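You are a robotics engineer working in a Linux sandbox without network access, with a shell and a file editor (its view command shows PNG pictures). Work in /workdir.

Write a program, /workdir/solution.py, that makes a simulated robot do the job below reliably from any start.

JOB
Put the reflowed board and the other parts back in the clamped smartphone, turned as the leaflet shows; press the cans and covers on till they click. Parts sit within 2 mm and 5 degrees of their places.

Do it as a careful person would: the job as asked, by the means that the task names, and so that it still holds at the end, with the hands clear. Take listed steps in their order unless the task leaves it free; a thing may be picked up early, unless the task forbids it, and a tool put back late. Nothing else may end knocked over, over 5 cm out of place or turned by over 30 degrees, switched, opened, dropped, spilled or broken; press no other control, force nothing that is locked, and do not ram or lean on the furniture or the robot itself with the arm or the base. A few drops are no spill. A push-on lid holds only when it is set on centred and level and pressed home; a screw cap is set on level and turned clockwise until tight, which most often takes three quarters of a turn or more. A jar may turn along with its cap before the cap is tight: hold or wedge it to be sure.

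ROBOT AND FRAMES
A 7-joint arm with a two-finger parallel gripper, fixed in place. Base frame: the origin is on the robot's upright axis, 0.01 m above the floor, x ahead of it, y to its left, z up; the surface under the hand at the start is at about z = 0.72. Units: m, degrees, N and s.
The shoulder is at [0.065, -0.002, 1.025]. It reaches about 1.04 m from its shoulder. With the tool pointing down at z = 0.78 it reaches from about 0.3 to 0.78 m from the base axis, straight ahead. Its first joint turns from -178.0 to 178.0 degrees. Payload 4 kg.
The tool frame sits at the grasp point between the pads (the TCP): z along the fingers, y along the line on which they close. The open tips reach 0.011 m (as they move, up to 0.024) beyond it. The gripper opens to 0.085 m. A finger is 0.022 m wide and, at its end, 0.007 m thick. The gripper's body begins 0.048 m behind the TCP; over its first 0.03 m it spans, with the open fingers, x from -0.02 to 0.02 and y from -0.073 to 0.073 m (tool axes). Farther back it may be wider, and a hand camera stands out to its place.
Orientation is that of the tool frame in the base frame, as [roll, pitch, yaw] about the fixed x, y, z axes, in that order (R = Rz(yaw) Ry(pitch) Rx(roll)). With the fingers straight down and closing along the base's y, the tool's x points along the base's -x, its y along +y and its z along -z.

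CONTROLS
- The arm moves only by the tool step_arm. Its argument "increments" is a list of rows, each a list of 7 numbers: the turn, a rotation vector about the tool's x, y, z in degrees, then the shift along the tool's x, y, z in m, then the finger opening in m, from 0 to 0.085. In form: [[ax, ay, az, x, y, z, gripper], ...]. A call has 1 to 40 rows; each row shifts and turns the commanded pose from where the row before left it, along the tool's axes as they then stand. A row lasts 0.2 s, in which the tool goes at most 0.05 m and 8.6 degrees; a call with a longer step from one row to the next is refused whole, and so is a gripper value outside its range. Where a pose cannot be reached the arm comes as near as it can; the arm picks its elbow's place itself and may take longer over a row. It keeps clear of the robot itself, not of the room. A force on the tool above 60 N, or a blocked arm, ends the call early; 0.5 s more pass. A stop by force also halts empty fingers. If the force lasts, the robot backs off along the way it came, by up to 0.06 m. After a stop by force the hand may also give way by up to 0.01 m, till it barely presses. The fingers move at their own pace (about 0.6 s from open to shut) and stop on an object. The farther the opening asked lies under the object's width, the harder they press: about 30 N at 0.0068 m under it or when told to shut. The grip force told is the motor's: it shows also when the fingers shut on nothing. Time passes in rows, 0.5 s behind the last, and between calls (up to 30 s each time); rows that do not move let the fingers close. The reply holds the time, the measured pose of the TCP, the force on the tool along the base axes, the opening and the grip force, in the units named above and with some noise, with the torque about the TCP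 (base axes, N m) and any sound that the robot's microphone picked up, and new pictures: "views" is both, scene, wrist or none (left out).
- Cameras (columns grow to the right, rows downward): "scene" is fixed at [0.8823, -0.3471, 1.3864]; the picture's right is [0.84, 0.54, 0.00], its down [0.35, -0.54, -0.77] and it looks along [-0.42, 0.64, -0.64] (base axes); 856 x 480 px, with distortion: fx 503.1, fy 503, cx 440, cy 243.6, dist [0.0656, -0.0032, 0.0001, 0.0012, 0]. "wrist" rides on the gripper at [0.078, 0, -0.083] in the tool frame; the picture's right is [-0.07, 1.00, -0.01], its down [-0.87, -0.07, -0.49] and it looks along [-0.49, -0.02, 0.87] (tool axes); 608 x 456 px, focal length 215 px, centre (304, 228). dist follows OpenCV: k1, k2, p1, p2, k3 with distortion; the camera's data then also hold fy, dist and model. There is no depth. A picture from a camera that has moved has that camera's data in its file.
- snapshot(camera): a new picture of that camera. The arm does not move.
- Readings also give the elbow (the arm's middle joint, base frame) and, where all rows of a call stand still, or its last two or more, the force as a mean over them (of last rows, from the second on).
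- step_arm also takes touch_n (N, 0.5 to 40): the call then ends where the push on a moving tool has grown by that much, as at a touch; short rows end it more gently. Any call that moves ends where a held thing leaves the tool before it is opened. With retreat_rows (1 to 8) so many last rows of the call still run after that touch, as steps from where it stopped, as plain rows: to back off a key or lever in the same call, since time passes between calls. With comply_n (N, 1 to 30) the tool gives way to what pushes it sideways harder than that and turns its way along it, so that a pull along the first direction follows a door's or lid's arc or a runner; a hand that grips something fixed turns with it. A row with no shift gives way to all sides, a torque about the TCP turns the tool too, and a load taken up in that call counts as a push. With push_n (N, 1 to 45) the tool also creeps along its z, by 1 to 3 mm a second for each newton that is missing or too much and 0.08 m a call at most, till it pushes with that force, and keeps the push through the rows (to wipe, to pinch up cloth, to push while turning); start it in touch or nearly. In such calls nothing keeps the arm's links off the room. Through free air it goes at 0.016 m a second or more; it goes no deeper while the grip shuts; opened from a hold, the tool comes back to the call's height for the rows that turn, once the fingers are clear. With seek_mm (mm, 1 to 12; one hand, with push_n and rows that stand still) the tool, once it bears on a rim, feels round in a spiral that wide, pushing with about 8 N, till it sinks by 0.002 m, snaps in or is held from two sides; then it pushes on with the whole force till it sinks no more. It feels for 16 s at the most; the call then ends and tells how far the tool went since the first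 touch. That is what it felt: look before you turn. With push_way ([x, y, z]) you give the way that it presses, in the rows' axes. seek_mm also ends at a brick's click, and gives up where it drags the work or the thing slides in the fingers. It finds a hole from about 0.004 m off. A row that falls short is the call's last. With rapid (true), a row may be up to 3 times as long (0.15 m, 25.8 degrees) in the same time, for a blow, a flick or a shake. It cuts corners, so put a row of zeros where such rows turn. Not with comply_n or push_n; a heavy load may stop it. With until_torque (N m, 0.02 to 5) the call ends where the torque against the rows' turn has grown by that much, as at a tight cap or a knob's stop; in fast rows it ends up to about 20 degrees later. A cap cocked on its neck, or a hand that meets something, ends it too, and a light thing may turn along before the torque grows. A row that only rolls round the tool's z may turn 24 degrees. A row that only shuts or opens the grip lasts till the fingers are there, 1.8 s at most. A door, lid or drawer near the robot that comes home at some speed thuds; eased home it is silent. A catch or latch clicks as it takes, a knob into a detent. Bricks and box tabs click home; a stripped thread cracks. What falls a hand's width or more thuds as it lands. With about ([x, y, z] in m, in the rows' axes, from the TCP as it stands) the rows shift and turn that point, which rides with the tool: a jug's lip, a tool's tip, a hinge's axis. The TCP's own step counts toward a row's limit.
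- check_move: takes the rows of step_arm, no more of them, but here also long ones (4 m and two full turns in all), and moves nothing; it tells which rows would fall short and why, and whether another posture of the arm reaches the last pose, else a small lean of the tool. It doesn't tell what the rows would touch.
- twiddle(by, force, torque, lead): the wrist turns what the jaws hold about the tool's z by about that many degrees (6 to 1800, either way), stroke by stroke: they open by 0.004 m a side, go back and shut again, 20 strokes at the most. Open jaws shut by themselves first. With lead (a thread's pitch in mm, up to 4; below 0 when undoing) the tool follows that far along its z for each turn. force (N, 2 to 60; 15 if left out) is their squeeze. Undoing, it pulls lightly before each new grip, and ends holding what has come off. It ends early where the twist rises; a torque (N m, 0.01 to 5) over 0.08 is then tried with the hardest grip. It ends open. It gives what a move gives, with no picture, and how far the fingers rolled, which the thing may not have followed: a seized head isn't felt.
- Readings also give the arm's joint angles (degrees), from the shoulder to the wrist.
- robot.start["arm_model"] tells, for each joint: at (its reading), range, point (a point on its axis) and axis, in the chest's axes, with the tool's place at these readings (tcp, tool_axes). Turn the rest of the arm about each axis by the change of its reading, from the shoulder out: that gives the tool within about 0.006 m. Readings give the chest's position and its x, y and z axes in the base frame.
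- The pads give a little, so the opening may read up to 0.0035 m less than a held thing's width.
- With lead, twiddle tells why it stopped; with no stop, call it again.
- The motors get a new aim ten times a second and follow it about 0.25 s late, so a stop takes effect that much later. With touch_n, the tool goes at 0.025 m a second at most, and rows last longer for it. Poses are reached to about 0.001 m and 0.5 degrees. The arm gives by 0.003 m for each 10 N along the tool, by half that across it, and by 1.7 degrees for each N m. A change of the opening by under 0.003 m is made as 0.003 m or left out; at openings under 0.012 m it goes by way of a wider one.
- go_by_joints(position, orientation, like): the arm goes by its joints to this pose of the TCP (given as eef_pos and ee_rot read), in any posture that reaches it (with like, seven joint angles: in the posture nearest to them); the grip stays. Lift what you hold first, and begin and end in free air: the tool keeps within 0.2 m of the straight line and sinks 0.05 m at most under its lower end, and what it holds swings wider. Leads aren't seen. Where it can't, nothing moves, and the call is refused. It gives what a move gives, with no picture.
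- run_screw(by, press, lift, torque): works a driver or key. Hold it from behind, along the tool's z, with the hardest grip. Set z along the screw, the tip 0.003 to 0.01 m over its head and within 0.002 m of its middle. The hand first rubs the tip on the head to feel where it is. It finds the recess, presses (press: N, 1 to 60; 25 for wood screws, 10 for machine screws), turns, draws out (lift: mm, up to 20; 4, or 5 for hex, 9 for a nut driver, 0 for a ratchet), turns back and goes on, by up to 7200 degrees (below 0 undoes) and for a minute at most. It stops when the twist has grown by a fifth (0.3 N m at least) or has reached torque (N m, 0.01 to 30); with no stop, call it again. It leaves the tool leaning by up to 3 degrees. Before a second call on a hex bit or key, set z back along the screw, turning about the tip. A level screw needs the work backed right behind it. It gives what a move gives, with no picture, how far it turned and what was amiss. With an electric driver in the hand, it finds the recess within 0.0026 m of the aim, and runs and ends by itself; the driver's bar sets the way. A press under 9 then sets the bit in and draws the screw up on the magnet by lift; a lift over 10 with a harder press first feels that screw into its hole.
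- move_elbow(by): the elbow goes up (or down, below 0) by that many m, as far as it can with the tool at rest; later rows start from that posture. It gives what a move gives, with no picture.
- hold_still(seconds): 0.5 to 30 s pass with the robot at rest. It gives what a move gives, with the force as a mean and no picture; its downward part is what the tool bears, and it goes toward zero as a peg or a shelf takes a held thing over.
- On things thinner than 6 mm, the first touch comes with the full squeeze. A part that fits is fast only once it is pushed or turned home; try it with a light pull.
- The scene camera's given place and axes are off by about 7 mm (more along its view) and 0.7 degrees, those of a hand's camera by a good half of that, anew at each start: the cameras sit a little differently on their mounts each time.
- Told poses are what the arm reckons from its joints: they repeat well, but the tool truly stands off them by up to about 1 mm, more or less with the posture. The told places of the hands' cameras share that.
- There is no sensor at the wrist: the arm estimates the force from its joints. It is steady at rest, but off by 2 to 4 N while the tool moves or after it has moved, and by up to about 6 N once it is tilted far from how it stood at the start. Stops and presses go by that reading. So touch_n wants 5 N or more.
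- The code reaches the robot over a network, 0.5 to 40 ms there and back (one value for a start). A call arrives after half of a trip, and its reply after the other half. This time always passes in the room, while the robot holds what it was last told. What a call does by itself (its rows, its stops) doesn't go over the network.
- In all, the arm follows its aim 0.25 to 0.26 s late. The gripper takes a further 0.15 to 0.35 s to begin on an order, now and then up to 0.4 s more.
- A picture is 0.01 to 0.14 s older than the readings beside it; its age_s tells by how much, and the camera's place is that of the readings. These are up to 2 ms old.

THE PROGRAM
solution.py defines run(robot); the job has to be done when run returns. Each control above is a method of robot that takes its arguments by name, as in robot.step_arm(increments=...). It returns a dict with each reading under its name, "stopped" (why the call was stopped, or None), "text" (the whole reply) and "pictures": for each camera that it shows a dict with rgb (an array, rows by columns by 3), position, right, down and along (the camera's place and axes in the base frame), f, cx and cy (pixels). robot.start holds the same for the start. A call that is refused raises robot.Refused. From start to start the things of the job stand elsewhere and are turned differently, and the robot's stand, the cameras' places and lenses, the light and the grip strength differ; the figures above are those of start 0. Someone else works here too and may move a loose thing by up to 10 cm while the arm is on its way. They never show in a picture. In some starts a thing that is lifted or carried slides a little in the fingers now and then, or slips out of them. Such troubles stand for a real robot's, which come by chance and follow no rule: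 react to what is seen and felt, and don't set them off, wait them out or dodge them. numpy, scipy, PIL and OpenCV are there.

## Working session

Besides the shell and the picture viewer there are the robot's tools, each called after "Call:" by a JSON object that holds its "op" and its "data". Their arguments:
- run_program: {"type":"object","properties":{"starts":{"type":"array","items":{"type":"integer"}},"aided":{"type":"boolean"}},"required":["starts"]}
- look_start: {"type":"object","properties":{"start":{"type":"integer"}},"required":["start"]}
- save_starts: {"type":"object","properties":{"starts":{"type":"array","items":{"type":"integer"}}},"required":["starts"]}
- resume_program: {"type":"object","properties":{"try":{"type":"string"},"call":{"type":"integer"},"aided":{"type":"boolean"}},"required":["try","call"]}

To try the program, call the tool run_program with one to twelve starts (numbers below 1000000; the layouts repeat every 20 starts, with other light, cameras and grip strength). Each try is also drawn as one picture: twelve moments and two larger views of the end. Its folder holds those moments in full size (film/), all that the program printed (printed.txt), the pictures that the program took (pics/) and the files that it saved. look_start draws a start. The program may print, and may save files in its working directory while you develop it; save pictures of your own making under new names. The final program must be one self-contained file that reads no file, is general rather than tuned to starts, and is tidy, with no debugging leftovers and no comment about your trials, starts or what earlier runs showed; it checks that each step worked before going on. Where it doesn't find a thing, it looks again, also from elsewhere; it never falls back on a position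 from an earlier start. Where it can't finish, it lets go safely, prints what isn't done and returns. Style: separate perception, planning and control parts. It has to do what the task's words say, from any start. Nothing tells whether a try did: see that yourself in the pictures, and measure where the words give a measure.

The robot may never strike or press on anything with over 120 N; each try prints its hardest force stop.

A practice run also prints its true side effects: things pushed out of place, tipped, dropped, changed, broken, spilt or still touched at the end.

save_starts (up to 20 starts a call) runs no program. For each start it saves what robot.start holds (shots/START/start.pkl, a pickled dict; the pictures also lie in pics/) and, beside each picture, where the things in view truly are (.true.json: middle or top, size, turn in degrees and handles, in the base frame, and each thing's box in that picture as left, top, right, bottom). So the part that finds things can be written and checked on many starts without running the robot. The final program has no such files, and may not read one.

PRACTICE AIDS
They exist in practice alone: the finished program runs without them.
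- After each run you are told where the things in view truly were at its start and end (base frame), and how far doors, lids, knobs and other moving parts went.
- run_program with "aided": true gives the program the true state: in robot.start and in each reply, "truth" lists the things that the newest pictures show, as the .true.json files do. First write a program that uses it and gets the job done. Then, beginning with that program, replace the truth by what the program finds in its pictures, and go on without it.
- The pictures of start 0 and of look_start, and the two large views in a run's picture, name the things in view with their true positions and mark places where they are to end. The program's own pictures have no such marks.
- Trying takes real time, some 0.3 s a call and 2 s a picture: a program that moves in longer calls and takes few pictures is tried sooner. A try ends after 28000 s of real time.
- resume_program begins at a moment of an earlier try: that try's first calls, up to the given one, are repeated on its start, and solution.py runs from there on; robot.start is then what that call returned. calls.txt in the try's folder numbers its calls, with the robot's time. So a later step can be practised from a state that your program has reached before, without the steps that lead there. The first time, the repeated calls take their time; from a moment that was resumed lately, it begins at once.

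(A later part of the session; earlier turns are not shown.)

```bash
cd /workdir && cat src/00_head.py src/10_shapes.py src/15_parts.py src/20_view.py src/22_search.py
```

```text
"""Reassemble the clamped smartphone.

Lengths are millimetres and angles degrees; poses are 4 x 4 matrices in the base frame.
The file has four parts: shapes, perception, control and planning.
"""
import collections
import functools
import itertools
from dataclasses import dataclass, replace

import cv2
import numpy as np
from scipy.optimize import least_squares
from scipy.spatial.transform import Rotation


# =============================================================================================
# Geometry helpers
# =============================================================================================

X, Y, Z = np.eye(3)


def rot(vector):
    return cv2.Rodrigues(np.radians(np.asarray(vector, float)))[0]


def rotvec(matrix):
    return np.degrees(Rotation.from_matrix(matrix[:3, :3]).as_rotvec())


def pose(position=(0, 0, 0), rotation=np.eye(3)):
    T = np.eye(4)
    T[:3, :3], T[:3, 3] = rotation, position
    return T


def shift(x=0.0, y=0.0, z=0.0):
    return pose((x, y, z))


def turn(x=0.0, y=0.0, z=0.0):
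    return pose(rotation=rot((x, y, z)))


def inv(T):
    return pose(-T[:3, :3].T @ T[:3, 3], T[:3, :3].T)


def apply(T, points):
    return np.asarray(points, float) @ T[:3, :3].T + T[:3, 3]


def unit(vectors):
    return vectors / (np.linalg.norm(vectors, axis=-1, keepdims=True) + 1e-12)


def norm(vector):
    return float(np.linalg.norm(vector))


def wrap(angle, period=360.0):
    return (angle + period / 2) % period - period / 2


def bearing(vector):
    return float(np.degrees(np.arctan2(vector[1], vector[0])))


def yaw_of(T):
    return bearing((T[0, 0] + T[1, 1], T[1, 0] - T[0, 1]))


def tilt_of(T):
    return float(np.degrees(np.arccos(np.clip(T[2, 2], -1, 1))))


def levelled(T):
    """The nearest pose that has one of its axes exactly upright."""
    axis = np.argmax(abs(T[2, :3]))
    lean = np.cross(np.sign(T[2, axis]) * T[:3, axis], Z)
    return pose(T[:3, 3], rot(unit(lean) * np.degrees(np.arcsin(norm(lean)))) @ T[:3, :3])


def between(A, B, share):
    """The pose that share of the way from A to B."""
    return pose(A[:3, 3] + share * (B[:3, 3] - A[:3, 3]), A[:3, :3] @ rot(share * rotvec(inv(A) @ B)))


def hand_down(position, heading):
    """Tool pose with the fingers down and its x axis, the camera's side, toward the heading."""
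    return pose(position, rot(Z * heading) @ np.diag([1.0, -1.0, -1.0]))


# =============================================================================================
# Shapes: solids made of upright prisms
# =============================================================================================

PAINTS = {
    "unknown": (0, 0, 0), "hidden": (0, 0, 0), "black": (50, 50, 52), "silver": (170, 170, 170),
    "white": (185, 185, 185), "lens": (45, 45, 85), "blue": (60, 82, 128), "green": (58, 86, 72),
    "yellow": (170, 138, 70), "copper": (135, 88, 62), "orange": (175, 110, 50), "red": (165, 45, 25),
}
PAINT = {name: index for index, name in enumerate(PAINTS)}
UNKNOWN, HIDDEN, BLACK = PAINT["unknown"], PAINT["hidden"], PAINT["black"]
COLOURS = np.array(list(PAINTS.values()), float)
METALS = ("silver", "yellow", "copper")


class Prism:
    """A convex outline between two heights. A hollow prism is cut out of those before it."""

    def __init__(self, outline, heights, paint, side=None, hollow=False):
        self.outline, (self.low, self.high), self.hollow = np.array(outline, float), heights, hollow
        self.paint = PAINT[paint]
        self.side = PAINT[side or ("unknown" if paint in METALS else paint)]  # metal sides mirror the room
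        along = unit(np.roll(self.outline, -1, 0) - self.outline)
        walls = np.column_stack([along[:, 1], -along[:, 0], np.zeros(len(along))])
        self.normals = np.vstack([Z, -Z, walls])
        self.offsets = np.r_[self.high, -self.low, (walls[:, :2] * self.outline).sum(1)]

    def moved(self, T):
        """The prism shifted and turned about the upright."""
        names = list(PAINTS)
        return Prism(self.outline @ T[:2, :2].T + T[:2, 3], T[2, 3] + np.array([self.low, self.high]),
                     names[self.paint], names[self.side], self.hollow)

    def cut(self, origin, rays, up):
        """Where rays enter and leave, and whether that is by a face that looks up and by one that looks down."""
        slope, facing = self.normals @ rays.T + 1e-12, self.normals @ up
        reach = (self.offsets - self.normals @ origin)[:, None] / slope
        enter, leave = np.where(slope < 0, reach, -1e9).max(0), np.where(slope > 0, reach, 1e9).min(0)
        return enter, leave, (enter == reach[facing > 0.7]).any(0), (leave == reach[facing < -0.7]).any(0)

    def rim(self, spacing):
        """Points along the upper and the lower outline and up the corners of a tall box, and their tangents."""
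        sides = np.roll(self.outline, -1, 0) - self.outline
        ends = np.cumsum(np.linalg.norm(sides, axis=1))
        count = max(8, int(ends[-1] / spacing))
        way = (np.arange(count) + 0.5) * ends[-1] / count
        which = np.searchsorted(ends, way)
        along = unit(sides)[which]
        flat = self.outline[which] + sides[which] - (ends[which] - way)[:, None] * along
        lines = [(np.insert(flat, 2, height, 1), np.insert(along, 2, 0, 1))
                 for height in (self.high, self.low)[:1 + (self.high - self.low >= 0.25)]]
        if len(self.outline) == 4 and self.high - self.low > 3:
            lines += [(np.insert(self.outline, 2, height, 1), np.tile(Z, (4, 1)))
                      for height in np.linspace(self.low + 0.8, self.high - 0.8, 4)]
        return tuple(map(np.vstack, zip(*lines)))


def box(centre, size, heights, paint, radius=0.0, **options):
    outline = []
    for quarter, sign in enumerate([(1, 1), (-1, 1), (-1, -1), (1, -1)]):
        pivot = np.add(centre, np.multiply(sign, np.divide(size, 2) - radius))
        angles = np.radians(90 * quarter + np.linspace(0, 90, 5 if radius else 1))
        outline.extend(pivot + radius * np.column_stack([np.cos(angles), np.sin(angles)]))
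    return Prism(outline, heights, paint, **options)


def disc(centre, diameter, heights, paint, **options):
    angles = np.radians(np.arange(0, 360, 18))
    return Prism(centre + diameter / 2 * np.column_stack([np.cos(angles), np.sin(angles)]), heights, paint, **options)


@dataclass
class Body:
    """Prisms at a pose and a scale."""
    prisms: list
    pose: np.ndarray
    scale: float = 1.0

    def moved(self, T):
        return Body(self.prisms, T, self.scale)

    def to_base(self, points):
        return apply(self.pose, self.scale * np.asarray(points, float))

    @property
    def points(self):
        """The corners of all its prisms."""
        return self.to_base(np.vstack([np.insert(prism.outline, 2, height, 1)
                                       for prism in self.prisms for height in (prism.low, prism.high)]))

    @property
    def foot(self):
        """The place under its middle on which it rests."""
        low, high = self.points.min(0), self.points.max(0)
        return self.pose[:3, 3] if self.upright else np.append((low + high)[:2] / 2, low[2])

    @property
    def upright(self):
        return tilt_of(self.pose) < 45

    def cast(self, origin, rays):
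        """Distance to the body and its paint along unit rays."""
        origin, rays = apply(inv(self.pose), origin) / self.scale, rays @ self.pose[:3, :3]
        depth, paint = np.full(len(rays), np.inf), np.full(len(rays), UNKNOWN)
        side = paint.copy()
        for prism in self.prisms:
            enter, leave, by_top, by_floor = prism.cut(origin, rays, self.pose[2, :3])
            if prism.hollow:
                hit = (enter < depth + 1e-3) & (depth < leave)
                depth[hit], paint[hit] = leave[hit], np.where(by_floor, prism.paint, side)[hit]
            else:
                hit = (enter > 0) & (enter < leave) & (enter < depth + 1e-3)
                depth[hit], paint[hit], side[hit] = enter[hit], np.where(by_top, prism.paint, prism.side)[hit], prism.side
        return depth * self.scale, paint


def cast(bodies, origin, rays):
    """Distance, paint and number of the first body that each ray meets."""
    depth, paint = map(np.array, zip(*[body.cast(origin, rays) for body in bodies]))
    first, each = depth.argmin(0), np.arange(len(rays))
    return depth[first, each], paint[first, each], np.where(np.isfinite(depth.min(0)), first, -1)


# =============================================================================================
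# Shapes: the phone, its parts and the fingers, at nominal size
#
# The phone's frame has y toward the camera end and z = 0 on top of the chassis. A part's frame
# lies in the middle of its foot, turned as the leaflet shows it in the phone.
# =============================================================================================

POCKET_DEPTH = 1.9
PLAY = 0.5
STAND, MAT, BENCH = -16.0, -23.5, -29.0       # heights of the stands on the mats, the mats and the bench
BENCH_TOP = (-480, -250), (480, 160)           # where loose things may lie
CAP_X, CAP_WIDTH, CAP_TOP = 13.9, 17.5, 2.1   # the card tray's outer cap
FINGER_WIDTH = 22.0


@dataclass(eq=False)
class Part:
    name: str
    kind: str          # "pocket", "can", "cover", "tray" or "back": how it is fitted
    seat: tuple        # its place in the phone's frame
    size: tuple        # length, width and height of the block that the fingers take
    symmetry: int      # how many turns of it are alike
    prisms: list
    hollow: float = 0.0  # how far it sinks over a narrow stand

    def pattern(self):
        return Pattern(self.prisms, self.symmetry)

    def patterns(self):
        """How it looks on each face on which it may land after a fall."""
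        length, width, height = map(float, self.size)
        rolls = [(180, self.symmetry)] * (max(length, width) < 40) + [(90, 1)] * (height > 0.35 * min(length, width))
        lying = [(Body(self.prisms, turn(*angle * (X if length >= width else Y))), alike) for angle, alike in rolls]
        return [self.pattern] + [Pattern(self.prisms, alike, pose(-body.foot) @ body.pose) for body, alike in lying]

    def seat_in(self, phone):
        return phone.pose @ pose(phone.scale * np.array(self.seat))

    def height_on(self, level, phone):
        """The height of its foot when it lies on that level."""
        return phone.pose[2, 3] + phone.scale * (level - self.hollow * (level == STAND))

    @property
    def thin(self):
        """Whether it is too low for upright fingers to take it off a flat surface."""
        return self.size[2] <= 3

    def off_seat(self, body, phone):
        """The body's pose relative to the part's seat."""
        return min(self.like_poses(inv(self.seat_in(phone)) @ body.pose), key=lambda T: abs(yaw_of(T)))

    def like_poses(self, T):
        return [T @ turn(z=360 * i / self.symmetry) for i in range(self.symmetry)]


def label(centre, size, height, paint):
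    return box(centre, size, (height, height + 0.02), paint)


def spot(centre, diameter, height, paint):
    return disc(centre, diameter, (height, height + 0.02), paint)


def block(name, place, size, paint, symmetry, *details):
    return Part(name, "pocket", (*place, -POCKET_DEPTH), size, symmetry,
                [box((0, 0), size[:2], (0, size[2]), paint), *details])


def camera(name, place, width, height, paint):
    return block(name, place, (width, width, height), paint, 4,
                 disc((0, 0), 0.76 * width, (height, height + 0.75), "black"),
                 spot((0, 0), 0.4 * width, height + 0.75, "lens"))


def fence(centre, size):
    return [box(centre, size, (2.2, 3.3), "silver"),
            box(centre, np.subtract(size, 2), (2.2, 3.3), "green", side="unknown", hollow=True)]


def can(name, place, fence_size):
    size = (*np.add(fence_size, 1.7), 1.8)
    holes = [spot(np.multiply(fence_size, corner) / 4, 0.8, 1.8, "black") for corner in itertools.product((-1, 1), (-1, 1))]
    return Part(name, "can", (*place, 0.4), size, 2, [box((0, 0), size[:2], (0, 1.8), "silver"), *holes], 1.3)


def cover(name, place, size, patch, paint):
    lips = [box((0, side * (size[1] - 1) / 2), (size[0], 1), (0, 2.2), "black") for side in (-1, 1)]
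    return Part(name, "cover", (*place, 0.0), (*size, 3.0), 2,
                [box((0, 0), size, (2.2, 3), "black"), *lips, label((0, 0), patch, 3, paint)], 2.2)


def back_cover():
    prisms = [box((0, 0), (66, 140), (0, 6.5), "blue", radius=7), box((-22.5, 46.1), (15.7, 41), (6.5, 7.9), "black", radius=4)]
    for y, diameter in ((59, 11.2), (44.5, 9.1), (31.5, 7.4)):
        prisms += [spot((-22.5, y), diameter, 7.9, "white"), spot((-22.5, y), 0.64 * diameter, 7.92, "lens")]
    return Part("back cover", "back", (0, 0, -1.5), (66, 140, 6.5), 1, prisms)


PARTS = [  # by the leaflet's steps; within a step, in the order that leaves the fingers most room
    Part("reflowed main board", "pocket", (8.5, 38.5, -POCKET_DEPTH), (42, 35, 2.2), 1,
         [box((0, 0), (42, 35), (1, 2.2), "green"), *fence((6.5, 1), (22, 24)), *fence((-13, 7), (11, 14)),
          box((-13, -11), (11.3, 4.1), (2.2, 2.9), "white", side="unknown")]),
    can("small shield can", (-4.5, 45.5), (11, 14)),
    can("large shield can", (15, 39.5), (22, 24)),
    camera("wide camera", (-22.5, 44.5), 10.5, 4.7, "yellow"),
    camera("macro camera", (-22.5, 31.5), 8.5, 4.3, "copper"),
    camera("main camera", (-22.5, 59), 13, 5.3, "silver"),
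    camera("selfie camera", (0, 62.8), 7, 3.3, "black"),
    block("earpiece", (17, 62.8), (13, 6.5, 3.7), "silver", 2, label((0, 0), (9, 3), 3.7, "black")),
    Part("port board", "pocket", (-10, -57.5, -POCKET_DEPTH), (21, 16, 1.2), 1,
         [box((0, 0), (21, 16), (0, 1.2), "green", side="blue"), label((0, 0), (21, 16), 1.2, "blue"),
          box((0, -4.3), (8.7, 7), (1.2, 3.7), "silver")]),
    block("audio jack", (-26, -58.5), (7, 14, 4.1), "black", 1, box((0, -5), (7.1, 4.1), (0, 4.2), "white")),
    Part("coin motor", "pocket", (7.2, -57.5, -POCKET_DEPTH), (9, 9, 3.6), 24,
         [disc((0, 0), 9, (0, 3.6), "silver"), spot((0, 0), 6.4, 3.6, "blue")]),
    block("loudspeaker", (21.8, -57.5), (15.5, 16, 4.3), "black", 1, label((0, -3), (12.3, 8.2), 4.3, "silver")),
    block("phone battery", (0, -13.8), (56, 64, 4.5), "black", 1, label((0, 28.1), (56, 7.8), 4.5, "orange")),
    cover("lower cover", (-4.4, -57.5), (34, 19.5), (22.2, 5.2), "silver"),
    cover("board cover", (8.5, 38.5), (45, 38), (30, 22), "orange"),
    Part("card tray", "tray", (20.2, 36.1, -4.1), (26, 15, 1.3), 1,
         [box((0, 0), (26, 15), (0, 1.3), "silver"), box((CAP_X, 0), (1.8, CAP_WIDTH), (-0.5, CAP_TOP), "blue"),
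          label((-0.5, 0), (7, 6), 1.3, "yellow")]),
    back_cover(),
]


def chassis():
    floor = 0.25 - POCKET_DEPTH
    prisms = [box((0, 0), (66, 140), (-7, -1.5), "unknown", radius=7), box((0, 0), (63, 137), (-3, 0), "black", radius=5)]
    for part in PARTS:
        if part.kind == "pocket":
            prisms.append(box(part.seat[:2], np.add(part.size[:2], PLAY), (floor, 0), "white", hollow=True))
    return [*prisms, label((-10, -13.8), (12, 64), floor, "orange")]


def clamps():
    return [prism for end in (-1, 1)
            for prism in (box((0, end * 79), (39, 17), (-20, -2), "red"), spot((0, end * 80.5), 8, -2, "white"))]


def tip_length(gap):
    """How far the fingertips reach beyond the tool point."""
    return float(np.interp(gap, (0, 6, 18, 27, 36, 45, 54, 60, 66, 72, 78, 85),
                           (23.8, 24.3, 24.0, 23.6, 22.9, 21.6, 20.0, 18.7, 17.3, 15.5, 13.6, 10.8)))


def fingers(tool, gap):
    """A generous hull of the fingers, for telling what they hide."""
    tip, prisms = tip_length(gap), []
    for side in (-1, 1):
        prisms.append(box((0, side * (gap / 2 + 3.6)), (23.5, 8), (tip - 38, tip + 0.5), "hidden"))
        prisms.append(box((0, side * (gap / 2 + 7)), (20, 13), (tip - 38, tip - 3), "hidden"))
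        prisms.append(box((0, side * (gap / 2 + 24)), (36, 50), (-60, tip - 33), "hidden"))
    return Body([*prisms, box((0, 0), (60, 150), (-80, -40), "hidden")], tool)


# =============================================================================================
# Perception: pictures
# =============================================================================================

def white_balance(picture):
    """Gains that bring the palest large surface, the bench, to a standard grey."""
    colours = picture["rgb"][::4, ::4].reshape(-1, 3).astype(np.float32)
    paleness = colours.min(1)
    return 180 / np.maximum(np.median(colours[paleness >= np.percentile(paleness, 75)], axis=0), 10)


def tones(colours):
    """Log brightness, and hue and saturation as one complex number."""
    red, green, blue = np.moveaxis(np.log(np.maximum(colours, 0) + 20), -1, 0)
    return (red + green + blue) / 3, (red - green) / 2 ** 0.5 + 1j * (red + green - 2 * blue) / 6 ** 0.5


def likeness(seen, expected):
    """How well tones suit the expected colours, from 0 to 1."""
    brightness, colour = tones(expected.astype(np.float32))
    miss = (seen[1] - colour) * np.exp(-1j * np.angle(colour))
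    return np.exp(-0.5 * (((seen[0] - brightness) / 0.45) ** 2 + (miss.real / (0.15 + 0.3 * abs(colour))) ** 2
                          + (miss.imag / (0.15 + 0.1 * abs(colour))) ** 2))


class View:
    """A picture with the place of its camera; mount is the camera's true pose in its told one."""

    def __init__(self, picture, mount=np.eye(4), blockers=(), gain=1.0):
        axes = np.array([picture["right"], picture["down"], picture["along"]]).T
        self.told = pose(1000 * np.array(picture["position"]), Rotation.from_matrix(axes).as_matrix())
        self.pose = self.told @ mount
        self.focal = np.array([picture["f"], picture.get("fy", picture["f"])])
        self.middle = np.array([picture["cx"], picture["cy"]]) - 0.5
        self.image = (gain * picture["rgb"]).astype(np.float32)
        if "dist" in picture:
            matrix = np.vstack([np.column_stack([np.diag(self.focal), self.middle]), Z])
            self.image = cv2.undistort(self.image, matrix, np.array(picture["dist"]))
        self.blockers = list(blockers)

    @property
    def eye(self):
        return self.pose[:3, 3]

    def project(self, points, camera=None):
        local = apply(inv(self.pose if camera is None else camera), points)
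        return self.middle + self.focal * local[..., :2] / np.maximum(local[..., 2:], 1.0)

    def rays(self, pixels):
        return unit(np.insert((pixels - self.middle) / self.focal, 2, 1.0, -1)) @ self.pose[:3, :3].T

    def shows(self, pixels, margin=4):
        return np.all((pixels > margin) & (pixels < np.array(self.image.shape[1::-1]) - margin), axis=-1)

    def sample(self, pixels):
        """Colours at a two-dimensional array of pixel places."""
        return cv2.remap(self.image, pixels.astype(np.float32), None, cv2.INTER_CUBIC, borderMode=cv2.BORDER_REPLICATE)

    def clear(self):
        """For every fourth row and column, whether the blockers leave it free."""
        grid = 4.0 * np.dstack(np.meshgrid(*map(range, self.image[::4, ::4].shape[1::-1])))
        depths = [body.cast(self.eye, self.rays(grid.reshape(-1, 2)))[0].reshape(grid.shape[:2]) for body in self.blockers]
        return np.isinf([np.full(grid.shape[:2], np.inf), *depths]).all(0).astype(np.uint8)


# =============================================================================================
# Perception: searching a picture for a thing
# =============================================================================================

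def from_above(bodies, points):
    """Height and paint of what lies uppermost at each point."""
    origin = np.append(points[:, :2].mean(0), 1e6)
    rays = unit(points - origin)
    depth, paint, _ = cast(bodies, origin, rays)
    return origin[2] + depth * rays[:, 2], paint


def scattered(points, count):
    """Numbers of that many points which lie far apart."""
    chosen, distance = [], np.linalg.norm(points - points.mean(0), axis=1) + 1e3
    for _ in range(min(count, len(points))):
        chosen.append(distance.argmax())
        distance = np.minimum(distance, np.linalg.norm(points - points[chosen[-1]], axis=1))
    return chosen


class Pattern:
    """How a thing looks from above: some points in each of its paints, and some on its edges."""

    def __init__(self, prisms, symmetry, lie=np.eye(4)):
        self.lie, body = lie, [Body(prisms, lie)]
        self.radius = np.linalg.norm(body[0].points[:, :2], axis=1).max()
        self.step = float(np.clip(self.radius / 18, 0.6, 2.0))
        turns = int(np.ceil(2 * np.pi * self.radius / (2.5 * self.step) / symmetry))
        self.yaws = np.arange(turns) * 360 / symmetry / turns

        side = np.arange(-self.radius, self.radius, self.step / 3)
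        grid = np.dstack(np.meshgrid(side, side, 0)).reshape(-1, 3)
        heights, paints = from_above(body, grid)
        self.level = np.median(heights[paints != UNKNOWN])
        self.patches = {}
        for paint in set(paints) - {UNKNOWN}:
            depth = cv2.distanceTransform((paints == paint).reshape(len(side), -1).astype(np.uint8), cv2.DIST_L2, 3).ravel()
            if depth.max() > 3.5 and paint != PAINT["lens"]:
                inner = grid[depth > min(0.45 * depth.max(), 6)]
                self.patches[paint] = inner[scattered(inner, 16)]

        points, tangents = map(np.vstack, zip(*[prism.rim(self.step) for prism in prisms]))
        points, normals = apply(lie, points) * (1, 1, 0), np.cross(tangents @ lie[:3, :3].T, Z)
        paints = [from_above(body, points + way * normals)[1] for way in (-1.4 * self.step, -0.05, 0.05, 1.4 * self.step)]
        clean = np.flatnonzero((paints[0] == paints[1]) & (paints[1] != paints[2]) & (paints[2] == paints[3]))
        clean = clean[scattered(points[clean], 40)]
        self.points, self.facings = points[clean], np.degrees(np.arctan2(normals[clean, 1], normals[clean, 0]))
        self.ring = np.insert(disc((0, 0), 2 * self.radius + 8, (0, 0), "unknown").outline, 2, 0, 1)


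class Chart:
    """A view redrawn from straight above, true to scale at one height."""

    def __init__(self, view, centre, radius, step):
        self.side = step * np.arange(-int(radius / step), int(radius / step) + 1)
        pixels = view.project(centre + np.dstack(np.meshgrid(self.side, self.side, 0))).astype(np.float32)
        self.seen = cv2.erode(cv2.remap(view.clear, pixels / 4, None, cv2.INTER_NEAREST), np.ones((3, 3)))
        blur = max(0.1, 0.4 * step * view.focal[0] / max(view.eye[2] - centre[2], 50))
        image = cv2.remap(cv2.GaussianBlur(view.image, (0, 0), blur), pixels, None, cv2.INTER_LINEAR)
        sharpened = 1.7 * image - 0.7 * cv2.GaussianBlur(image, (0, 0), 2.5)  # colours bleed into small things
        self.tones = tones(np.stack([image, sharpened]))
        gx, gy = (cv2.Sobel(np.sqrt(np.maximum(image, 0) + 10), -1, *order, scale=1 / 8) for order in ((1, 0), (0, 1)))
        straight, slanted = (gx * gx - gy * gy).sum(2), (2 * gx * gy).sum(2)
        self.edges = []
        for angle in np.arange(8) * np.pi / 4:
            strength = np.sqrt(np.maximum(straight * float(np.cos(angle)) + slanted * float(np.sin(angle))
                                          - 0.5 * np.hypot(straight, slanted), 0))
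            self.edges.append(cv2.dilate(self.seen * strength / (strength + 0.4), np.ones((3, 3))))


@dataclass
class Sighting:
    score: float
    pose: np.ndarray
    view: View


def sight(view, pattern, centre, radius, scales, count=3, taken=()):
    """The likeliest poses of a thing whose foot is near the centre, and at its height.

    Places inside the taken outlines are left out.
    """
    top = np.add(centre, Z * pattern.level * np.mean(scales))
    border = int((pattern.radius + 4) * max(scales) / pattern.step) + 2
    chart = Chart(view, top, radius + (border + 1) * pattern.step, pattern.step)
    paints = {paint: chart.seen * likeness(chart.tones, COLOURS[paint]).max(0) for paint in pattern.patches}
    side = chart.side[border:-border]

    def mean_at(maps, points):
        total = np.zeros((len(side),) * 2, np.float32)
        for values, (column, row, _) in zip(maps, border + np.rint(points / pattern.step).astype(int)):
            total += values[row:row + len(side), column:column + len(side)]
        return total / len(points)

    best, yaws = np.zeros((2, len(side), len(side)), np.float32)
    for yaw, scale in itertools.product(pattern.yaws, scales):
        R = scale * rot(-Z * yaw)
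        score = mean_at([chart.edges[i] for i in np.rint((pattern.facings + yaw) / 22.5).astype(int) % 8], pattern.points @ R)
        colour = np.prod([mean_at(itertools.repeat(paints[paint]), points @ R) for paint, points in pattern.patches.items()], 0)
        score *= colour ** (1 / len(paints))
        if list(paints) == [BLACK]:  # unlike a shadow, a black thing ends on all sides
            score *= (1 - mean_at(itertools.repeat(paints[BLACK]), pattern.ring)) ** 3
        yaws[score > best] = yaw
        best = np.maximum(best, score)

    sightings, smooth = [], cv2.GaussianBlur(best, (0, 0), 0.8)
    for outline in taken:
        cv2.fillConvexPoly(smooth, np.rint(((outline - centre)[:, :2] - side[0]) / pattern.step).astype(np.int32), 0)
    for _ in range(count):
        column, row = cv2.minMaxLoc(smooth)[3]
        T = pose(np.add(centre, (side[column], side[row], 0)), rot(Z * yaws[row, column]))
        sightings.append(Sighting(float(best[row, column] * (smooth[row, column] > 0)), T @ pattern.lie, view))
        cv2.circle(smooth, (column, row), border // 2, 0, -1)
    return sightings
```

```bash
cd /workdir && cat src/25_edges.py src/28_identify.py src/40_arm.py
```

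```text
# =============================================================================================
# Perception: fitting a body's edges to pictures
# =============================================================================================

class Edges:
    """The edges of a body that stand clear in a view, and the picture's contrast across them."""

    STEP = 0.5

    def __init__(self, view, body, others, reach):
        self.view = view
        size = np.ptp(body.prisms[0].outline, axis=0).max()
        points, tangents = map(np.vstack, zip(*[
            prism.rim(np.clip(np.ptp(prism.outline, axis=0).max() / 25, 0.7 if size < 30 else 1.0, 3)) for prism in body.prisms]))
        places = body.to_base(points)
        pixels = view.project(places)
        along = unit(view.project(body.to_base(points + 0.1 * tangents)) - pixels)
        across = along @ [[0, 1], [-1, 0]]

        probes = pixels[:, None] + across[:, None] * np.array([-1.4, -0.1, 0.1, 1.4])[:, None]
        depth, paint, owner = (a.reshape(-1, 4) for a in
                               cast([body, *others, *view.blockers], view.eye, view.rays(probes.reshape(-1, 2))))
        own = (owner[:, 1:3] == 0) & (paint[:, 1:3] != UNKNOWN)
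        steady = (paint[:, [0, 3]] == paint[:, 1:3]) | (paint[:, 1:3] == UNKNOWN)
        keep = (view.shows(pixels) & own.any(1) & steady.all(1) & (paint[:, 1] != paint[:, 2]) & (paint != HIDDEN).all(1)
                & (depth[:, 1:3].min(1) > np.linalg.norm(places - view.eye, axis=1) - 0.6))
        self.points, self.pixels, self.across = points[keep], pixels[keep], across[keep]
        self.offsets = np.arange(-reach, reach + 0.01, self.STEP)
        self.contrast = self._contrast(along[keep], paint[keep, 1:3]) if keep.any() else np.zeros((0, len(self.offsets)))

    def _contrast(self, along, paints):
        """For each edge point and offset, how well the change of colour suits its paints, from 0 to 1."""
        offsets = self.offsets[0] + self.STEP * np.arange(-3, len(self.offsets) + 3)
        line = self.pixels[:, None] + self.across[:, None] * offsets[:, None]
        colours = np.mean([self.view.sample(line + aside * along[:, None]) for aside in (-0.7, 0, 0.7)], axis=0)
        before, after = (np.where((paints[:, i] == UNKNOWN)[:, None, None], seen, COLOURS[paints[:, i]][:, None])
                         for i, seen in enumerate((colours[:, :-6], colours[:, 6:])))
        change = np.maximum(((colours[:, 4:-2] - colours[:, 2:-4]) * unit(after - before)).sum(2), 0)
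        return change / (change + 20)

    def score(self, shifts):
        """Total contrast for each row of shifts across the edges."""
        columns = np.clip(np.rint((shifts - self.offsets[0]) / self.STEP).astype(int), 0, len(self.offsets) - 1)
        return (self.contrast[np.arange(len(self.points)), columns] * (abs(shifts) < self.offsets[-1])).sum(-1)

    def peaks(self, width):
        """Offset and strength of the best contrast near each edge point."""
        left, middle, right = self.contrast[:, :-2], self.contrast[:, 1:-1], self.contrast[:, 2:]
        place = self.offsets[1:-1] + self.STEP * np.clip((left - right) / (2 * (left - 2 * middle + right) - 1e-9), -1, 1)
        strength = middle * ((middle >= left) & (middle > right))
        best = (np.arange(len(place)), np.argmax(strength * np.exp(-0.5 * (place / width) ** 2), axis=1))
        return place[best], strength[best]


@dataclass
class Fit:
    body: Body
    support: float          # share of the expected edges that the pictures show
    count: int              # number of expected edge points


def align(views, body, spread, others=(), search=True, rounds=3):
    """Fit a body to views of it.

    The spread gives the expected errors of its position and of its turn in its own axes, the upright one last.
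    """
    order = np.argsort(np.argsort(abs(body.pose[2, :3]).round(), kind="stable"))
    spread = np.reshape(spread, (2, 3))[:, order].ravel()

    def model(values):
        return body.moved(body.pose @ pose(values[:3] * spread[:3], rot(values[3:] * spread[3:])))

    def observe(values, reach):
        """The edges, and how far each moves across itself with each value."""
        edges = [Edges(view, model(values), others, reach) for view in views]
        nudged = [model(values + step) for step in 1e-3 * np.eye(6)]
        return edges, [1e3 * np.column_stack([((e.view.project(b.to_base(e.points)) - e.pixels) * e.across).sum(1)
                                              for b in nudged]) for e in edges]

    values = np.zeros(6)
    if search:
        size = np.ptp(body.prisms[0].outline, axis=0).max()
        error = spread[:3].max() + size / 2 * np.radians(spread[3:].max())
        reach = np.ceil(min(25, 2 + 2.5 * error * views[0].focal[0] / norm(views[0].eye - body.pose[:3, 3])))
        edges, slopes = observe(values, reach)
        noise, best = np.random.default_rng(0), values[None]
        for width, count in ((1.0, 900), (0.4, 400), (0.2, 300), (0.1, 200)):
            trials = np.vstack([best, best[np.arange(count) % len(best)] + width * noise.normal(size=(count, 6))])
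            scores = sum(e.score(trials @ slope.T) for e, slope in zip(edges, slopes))
            best = trials[np.argsort(-scores * np.exp(-0.01 * (trials ** 2).sum(1)), kind="stable")[:10]]
        values = best[0]

    for width in np.geomspace(1.5, 0.8, rounds):
        edges, slopes = observe(values, 3)
        slope = np.vstack(slopes)
        offset, strength = map(np.concatenate, zip(*[e.peaks(width) for e in edges]))
        step = np.zeros(6)
        for tolerance in width * np.array([1, 0.7, 0.5, 0.4, 0.4]):
            weight = 10 * strength ** 2 / (1 + ((offset - slope @ step) / tolerance) ** 2) ** 1.5
            step = np.linalg.solve(slope.T * weight @ slope + np.eye(6), slope.T @ (weight * offset) - values)
        values = values + step
    found = (abs(offset - slope @ step) < 0.7) & (strength > 0.2)
    return Fit(model(values), found.sum() / max(len(found), 10), len(found))


def calibrate(views, bodies):
    """The body and the camera's mount that agree best with separate fits of one body to each view."""
    marks = np.array(list(itertools.product((-25, 25), (-55, 0, 55), [0])))
    seen = [view.project(body.to_base(marks)) for view, body in zip(views, bodies)]

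    def model(values):
        return (Body(bodies[0].prisms, bodies[-1].pose @ pose(values[:3], rot(values[3:6])), 1 + 0.06 * values[6]),
                pose(4 * values[7:10], rot(0.4 * values[10:])))

    def errors(values):
        body, mount = model(values)
        misses = [view.project(body.to_base(marks), view.told @ mount) - pixels for view, pixels in zip(views, seen)]
        return np.r_[np.ravel(misses) / 0.5, values[6:], body.pose[:2, 2] / 0.003]

    return model(least_squares(errors, np.zeros(13), loss="soft_l1").x)


# =============================================================================================
# Perception: telling the parts apart
# =============================================================================================

def resemblance(view, body, others=()):
    """How well the colours in a view suit the body's paints, from 0 to 1, and how much better than without it."""
    outline = view.project(body.points)
    step = (np.ptp(outline, axis=0).max() + 6) / 60
    pixels = outline.min(0) - 3 + step * np.dstack(np.meshgrid(range(60), range(60)))
    seen = view.sample(pixels)

    def compare(bodies):
        _, paints, owner = (a.reshape(60, 60) for a in cast(bodies, view.eye, view.rays(pixels.reshape(-1, 2))))
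        expected = np.where(paints[..., None] <= HIDDEN, seen, COLOURS[paints])
        return paints * view.shows(pixels), owner, likeness(tones(seen), cv2.GaussianBlur(expected, (0, 0), 1.3 / step))

    paints, owner, match = compare([body, *others, *view.blockers])
    behind, _, match_behind = compare([*others, *view.blockers])
    rows = [(0.01, 0.0, 0.0)]
    for paint in set(paints[owner == 0]) - {UNKNOWN, PAINT["lens"]}:
        inner = cv2.erode(((paints == paint) & (owner == 0)).astype(np.uint8), np.ones((3, 3))) > 0
        if inner.any():
            rows.append((inner.sum() ** 0.5, match[inner].mean(), (match_behind * (behind > HIDDEN))[inner].mean()))
    weights, scores, scores_behind = np.array(rows).T
    return np.exp(np.average(np.log(scores + 0.01), weights=weights)), np.average(scores - scores_behind, weights=weights)


def mark_contrast(view, body):
    """How clearly a view shows the body's last detail, such as a lens or a vent hole, against what lies round it."""
    mark = body.prisms[-1]
    middle = np.append(mark.outline.mean(0), mark.high)
    spokes = np.insert(mark.outline, 2, mark.high, 1) - middle
    inside, outside = view.sample(view.project(body.to_base([middle + 0.3 * spokes, middle + spokes + unit(spokes)]))).mean(1)
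    return norm(inside - outside)


def corners(part, body, margin=0.0):
    """The corners of the part's foot."""
    return body.to_base(np.insert(box((0, 0), np.add(part.size[:2], 2 * margin), (0, 0), "unknown").outline, 2, 0, 1))


def right_way_round(view, tray):
    """The tray turned so that its cap, a thin blue line in a picture, is at the bluer end."""
    cap = np.dstack(np.meshgrid((CAP_X, CAP_X + 0.5), np.linspace(-8, 8, 12), CAP_TOP - 0.5))
    return max((tray, tray.moved(tray.pose @ turn(z=180))),
               key=lambda body: view.sample(view.project(body.to_base(cap))).mean((0, 1)) @ (0.5, -1.5, 1))


def best_fit(part, sightings, scale, least, more_views=(), others=()):
    """The fit that suits one of the sightings best in its edges and colours, or None if none has the least support."""
    spread = np.array((0.8, 0.8, 0.7, 1, 1, 1 + 45 / part.pattern.radius)) * ((1, 1, 2, 4, 4, 1) if more_views else 1)
    best, merit = None, 0.0
    for sighting in sorted((s for s in sightings if s.score > 0.1), key=lambda s: -s.score)[:10 + 14 * len(more_views)]:
        views = [sighting.view, *more_views]
        fit = align(views, Body(part.prisms, sighting.pose, scale), (2, 2, 3, 3, 3, 2) if part.kind == "back" else spread, others)
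        if part.kind == "tray" and fit.body.upright:
            fit.body = right_way_round(sighting.view, fit.body)
        colour, novelty = resemblance(sighting.view, fit.body, others)
        quality = fit.support * fit.count / (fit.count + 10) * (colour * sighting.score) ** 0.3
        if more_views and fit.body.upright:   # some parts look much the same from below
            quality *= 1.2 if mark_contrast(sighting.view, fit.body) > 12 else 0.8
        fit.info = np.array((sighting.score, fit.support, fit.count, colour, novelty, mark_contrast(sighting.view, fit.body)))  #DBG
        TRIED.append((quality, fit))  #DBG
        if fit.support > least and fit.count > 15 and colour > 0.4 and novelty > 0.15 and quality > merit:
            best, merit = fit, quality
    return best


def scan(view, part, patterns, phone, levels, taken):
    """Sightings of a part under the camera, on any of the levels and outside the taken outlines."""
    sightings = []
    for pattern, level in itertools.product(patterns, levels):
        centre = np.append(apply(view.pose, 70 * Z)[:2], part.height_on(level, phone))
        hidden = [corners(PARTS[-1], phone, 3)] if level < 0 else []
        sightings += sight(view, pattern, centre, 0.7 * (view.eye[2] - centre[2]), [phone.scale], 3, [*taken, *hidden])
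    places = [apply(inv(phone.pose), sighting.pose[:3, 3])[:2] for sighting in sightings]
    return [sighting for sighting, place in zip(sightings, places) if np.all(place == np.clip(place, *BENCH_TOP))]


def identify(views, phone):
    """The bodies of the parts that the views show on their stands.

    Larger parts come first, so that their details are not taken for smaller ones.
    """
    found, taken = {}, []
    for part in sorted(PARTS, key=lambda part: -part.size[0] * part.size[1]):
        level = (MAT + BENCH) / 2 if part.kind == "back" else STAND
        fit = best_fit(part, [s for view in views for s in scan(view, part, [part.pattern], phone, [level], taken)], phone.scale, 0.55)
        if fit:
            found[part] = fit.body
            fit.body.info = fit.info  #DBG
            taken.append(corners(part, fit.body, 3))
    return found


# =============================================================================================
# Control: the arm
# =============================================================================================

class Trouble(Exception):
    """A step did not work out."""


class Hopeless(Trouble):
    """A step did not work out, and another try would do no better."""


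class Kinematics:
    """The arm's joints, for the posture with the elbow straight up."""

    def __init__(self, start):
        model = start["arm_model"]
        chest = pose(1000 * np.array(start["chest position"]), np.array(start["chest axes"]).T)
        self.zero = np.array(model["at"])
        self.low, self.high = np.array(model["range"]).T
        self.points = apply(chest, 1000 * np.array(model["point"]))
        self.axes = unit(np.array(model["axis"]) @ chest[:3, :3].T)
        tool_axes = Rotation.from_matrix(np.array(model["tool_axes"]).T).as_matrix()
        self.tool = chest @ pose(1000 * np.array(model["tcp"]), tool_axes)
        self.shoulder = np.append(self.points[0, :2], self.points[1, 2])
        self.upper_arm = norm(self.points[3] - self.points[1])
        self.forearm = norm(self.points[5] - self.points[3])
        self.hand = norm(self.tool[:3, 3] - self.points[5])

    def forward(self, joints):
        """The tool's pose and its Jacobian."""
        T, points, axes = np.eye(4), [], []
        for point, axis, angle in zip(self.points, self.axes, joints - self.zero):
            points.append(apply(T, point))
            axes.append(T[:3, :3] @ axis)
            R = rot(axis * angle)
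            T = T @ pose(point - R @ point, R)
        T = T @ self.tool
        return T, np.vstack([np.radians(np.cross(axes, T[:3, 3] - np.array(points))).T, np.array(axes).T])

    def outward(self, position):
        return bearing(position[:2] - self.shoulder[:2])

    def twist(self, T):
        """How far the camera's side of the hand is turned from outward."""
        return wrap(bearing(T[:3, 1]) + 90 - self.outward(T[:3, 3]))

    def slack(self, T):
        """How much farther the wrist could still go from the shoulder."""
        return self.upper_arm + self.forearm - norm(apply(T, -self.hand * Z) - self.shoulder)

    def solve(self, T):
        """Joint angles for a tool pose, or None if it is out of reach. The elbow tips aside only if it has to."""
        if self.slack(T) < 3:
            return None
        wrist = apply(T, -self.hand * Z) - self.shoulder
        a, b, c = self.upper_arm, self.forearm, norm(wrist)
        bend = np.degrees(np.arccos(np.clip((c * c - a * a - b * b) / (2 * a * b), -1, 1)))
        lift = np.degrees(np.arccos(wrist[2] / c) - np.arccos(np.clip((a * a + c * c - b * b) / (2 * a * c), -1, 1)))
        out = bearing(wrist)
        local = rot(-Y * (lift + bend)) @ rot(-Z * out) @ T[:3, 2]
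        joints = np.array([out, lift, 0, bend, -bearing(local), np.degrees(np.arccos(np.clip(local[2], -1, 1))),
                           wrap(bearing(T[:3, 1]) + 90 - out)])
        free = [0, 1, 3, 4, 5, 6]
        for joints[2] in (0, 25, -25, 45, -45):
            for _ in range(20):
                reached, jacobian = self.forward(joints)
                error = np.append(T[:3, 3] - reached[:3, 3], rotvec(T @ inv(reached)))
                if norm(error) < 0.01:
                    break
                step = np.linalg.lstsq(jacobian[:, free], error, rcond=None)[0]
                joints[free] = wrap(joints[free] + step * min(1.0, 20 / np.abs(step).max()))
            if norm(error) < 0.01 and np.all((joints > self.low + 4) & (joints < self.high - 4)):
                return joints
        return None

    def reaches(self, *poses):
        return all(self.slack(T) > 5 and self.solve(T) is not None for T in poses)

    def leaned(self, T, slack=5.0):
        """The pose, leaned outward as far as it takes to reach it."""
        axis = rot(Z * self.outward(T[:3, 3])) @ -Y
        for angle in range(40):
            leaned = pose(T[:3, 3], rot(angle * axis) @ T[:3, :3])
            if self.slack(leaned) > slack:
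                break
        return leaned


class Arm:
    """Moves the tool and keeps track of the pose that it is commanded to."""

    def __init__(self, robot):
        self.robot = robot
        self.kinematics = Kinematics(robot.start)
        self.clicks = 0       # how many catches were heard to take, less those heard to come open
        self.lost_at = None   # the tool's pose when a thing last left the fingers
        self._read(robot.start)
        self.opening = min(85.0, self.gap)
        self.aim = self.tool

    def _read(self, reply):
        self.reply = reply
        self.tool = pose(1000 * np.array(reply["eef_pos"]),
                         Rotation.from_euler("xyz", reply["ee_rot"], degrees=True).as_matrix())
        self.joints = np.array(reply["joint angles"])
        self.force = np.array(reply["force"])
        self.gap = 1000 * reply["finger_gap"]
        self.squeeze = reply["grasp_force"]
        self.stopped = reply["stopped"]
        heard = " ".join(line for line in reply["text"].splitlines() if line.startswith("heard"))
        self.clicks += ("snap" in heard or "click" in heard) - ("pop" in heard)
        hook(self)  #DBG

    def _call(self, control, **arguments):
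        """One call of the robot. Only a stop because a thing has left the fingers is no trouble."""
        try:
            self._read(control(**arguments))
        except self.robot.Refused as refusal:
            self.aim = self.tool
            raise Trouble(f"the robot refused a move ({refusal})") from refusal
        if self.stopped:
            self.aim = self.tool
            if "left the tool" not in self.reply["text"]:
                raise Trouble(f"the arm was stopped ({self.stopped})")
            self.lost_at = self.tool

    def _follow(self, waypoints, **options):
        """One call through the waypoints, in the robot's own resolution so that the aim stays known."""
        rows = []
        for waypoint in waypoints:
            step = inv(self.aim) @ waypoint
            angles, offset = np.round(rotvec(step), 2), np.round(step[:3, 3], 1)
            self.aim = self.aim @ pose(offset, rot(angles))
            rows.append([float(v) for v in (*angles, *(offset / 1000), round(self.opening, 1) / 1000)])
        self._call(self.robot.step_arm, increments=rows, **options)

    def line(self, target, pace=20.0):
        """Move straight; pace is the length of a row."""
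        for _ in range(3):
            step = inv(self.aim) @ target
            count = int(np.clip(np.ceil(max(norm(step[:3, 3]) / pace, norm(rotvec(step)) / 5) - 0.1), 1, 40))
            self._follow([between(self.aim, target, (i + 1) / count) for i in range(count)])
            if not self.stopped:
                return

    def swing(self, target, splits=2):
        """Move by the joints through free air, in legs short enough for the tool to keep its height."""
        joints = self.kinematics.solve(target)
        if joints is None:
            raise Trouble("a pose is out of reach")
        middle = self.kinematics.forward((self.joints + joints) / 2)[0]
        sag = (self.tool[2, 3] + target[2, 3]) / 2 - middle[2, 3]
        if splits and 4 < sag < 60 and self.kinematics.solve(shift(z=sag) @ middle) is not None:
            self.swing(shift(z=sag) @ middle, splits - 1)
            return self.swing(target, splits - 1)
        for _ in range(3):
            self._call(self.robot.go_by_joints, position=(target[:3, 3] / 1000).tolist(), like=joints.tolist(),
                       orientation=Rotation.from_matrix(target[:3, :3]).as_euler("xyz", degrees=True).tolist())
            if not self.stopped and norm(target[:3, 3] - self.tool[:3, 3]) < 2:
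                self.aim = target
                return
        self.aim = self.tool
        raise Trouble("the arm did not get to a pose")

    def grip(self, opening):
        before, self.opening = self.opening, float(np.clip(opening, 0, 85))
        if self.opening != before:
            self.line(self.aim)

    def holds(self, width):
        return -1.8 < self.gap - width < 2.5 and self.squeeze > 4

    def rest(self, lift=0.0):
        """Stay where the tool is, or just above, without pressing on anything."""
        self.line(pose(self.tool[:3, 3] + lift * Z, self.aim[:3, :3]))

    def lag(self, way):
        """How far the tool is held back from its aim."""
        return float((self.aim[:3, 3] - self.tool[:3, 3]) @ way)

    def creep(self, target, pace=1.5):
        """Go to the target in short steps; stop early, and return True, if the tool touches something."""
        origin, way = self.aim, target[:3, 3] - self.aim[:3, 3]
        count = max(1, round(norm(way) / pace))
        for i in range(count):
            self.line(between(origin, target, (i + 1) / count))
            if self.lag(unit(way)) > 1.1:
                return True
        return False

    def push(self, way, force, reach=45.0, pace=2.5):
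        """Push ever harder until something clicks or the force is reached; return whether it clicked."""
        clicks, idle = self.clicks, self.force
        for _ in range(int(reach / pace)):
            self.line(pose(pace * way) @ self.aim)
            if self.clicks > clicks or (idle - self.force) @ way > force:
                break
        return self.clicks > clicks

    def photograph(self, camera):
        """Wait until the arm is at rest and take a picture."""
        self._follow([self.aim], views=camera)
        return self.reply["pictures"][camera]
```

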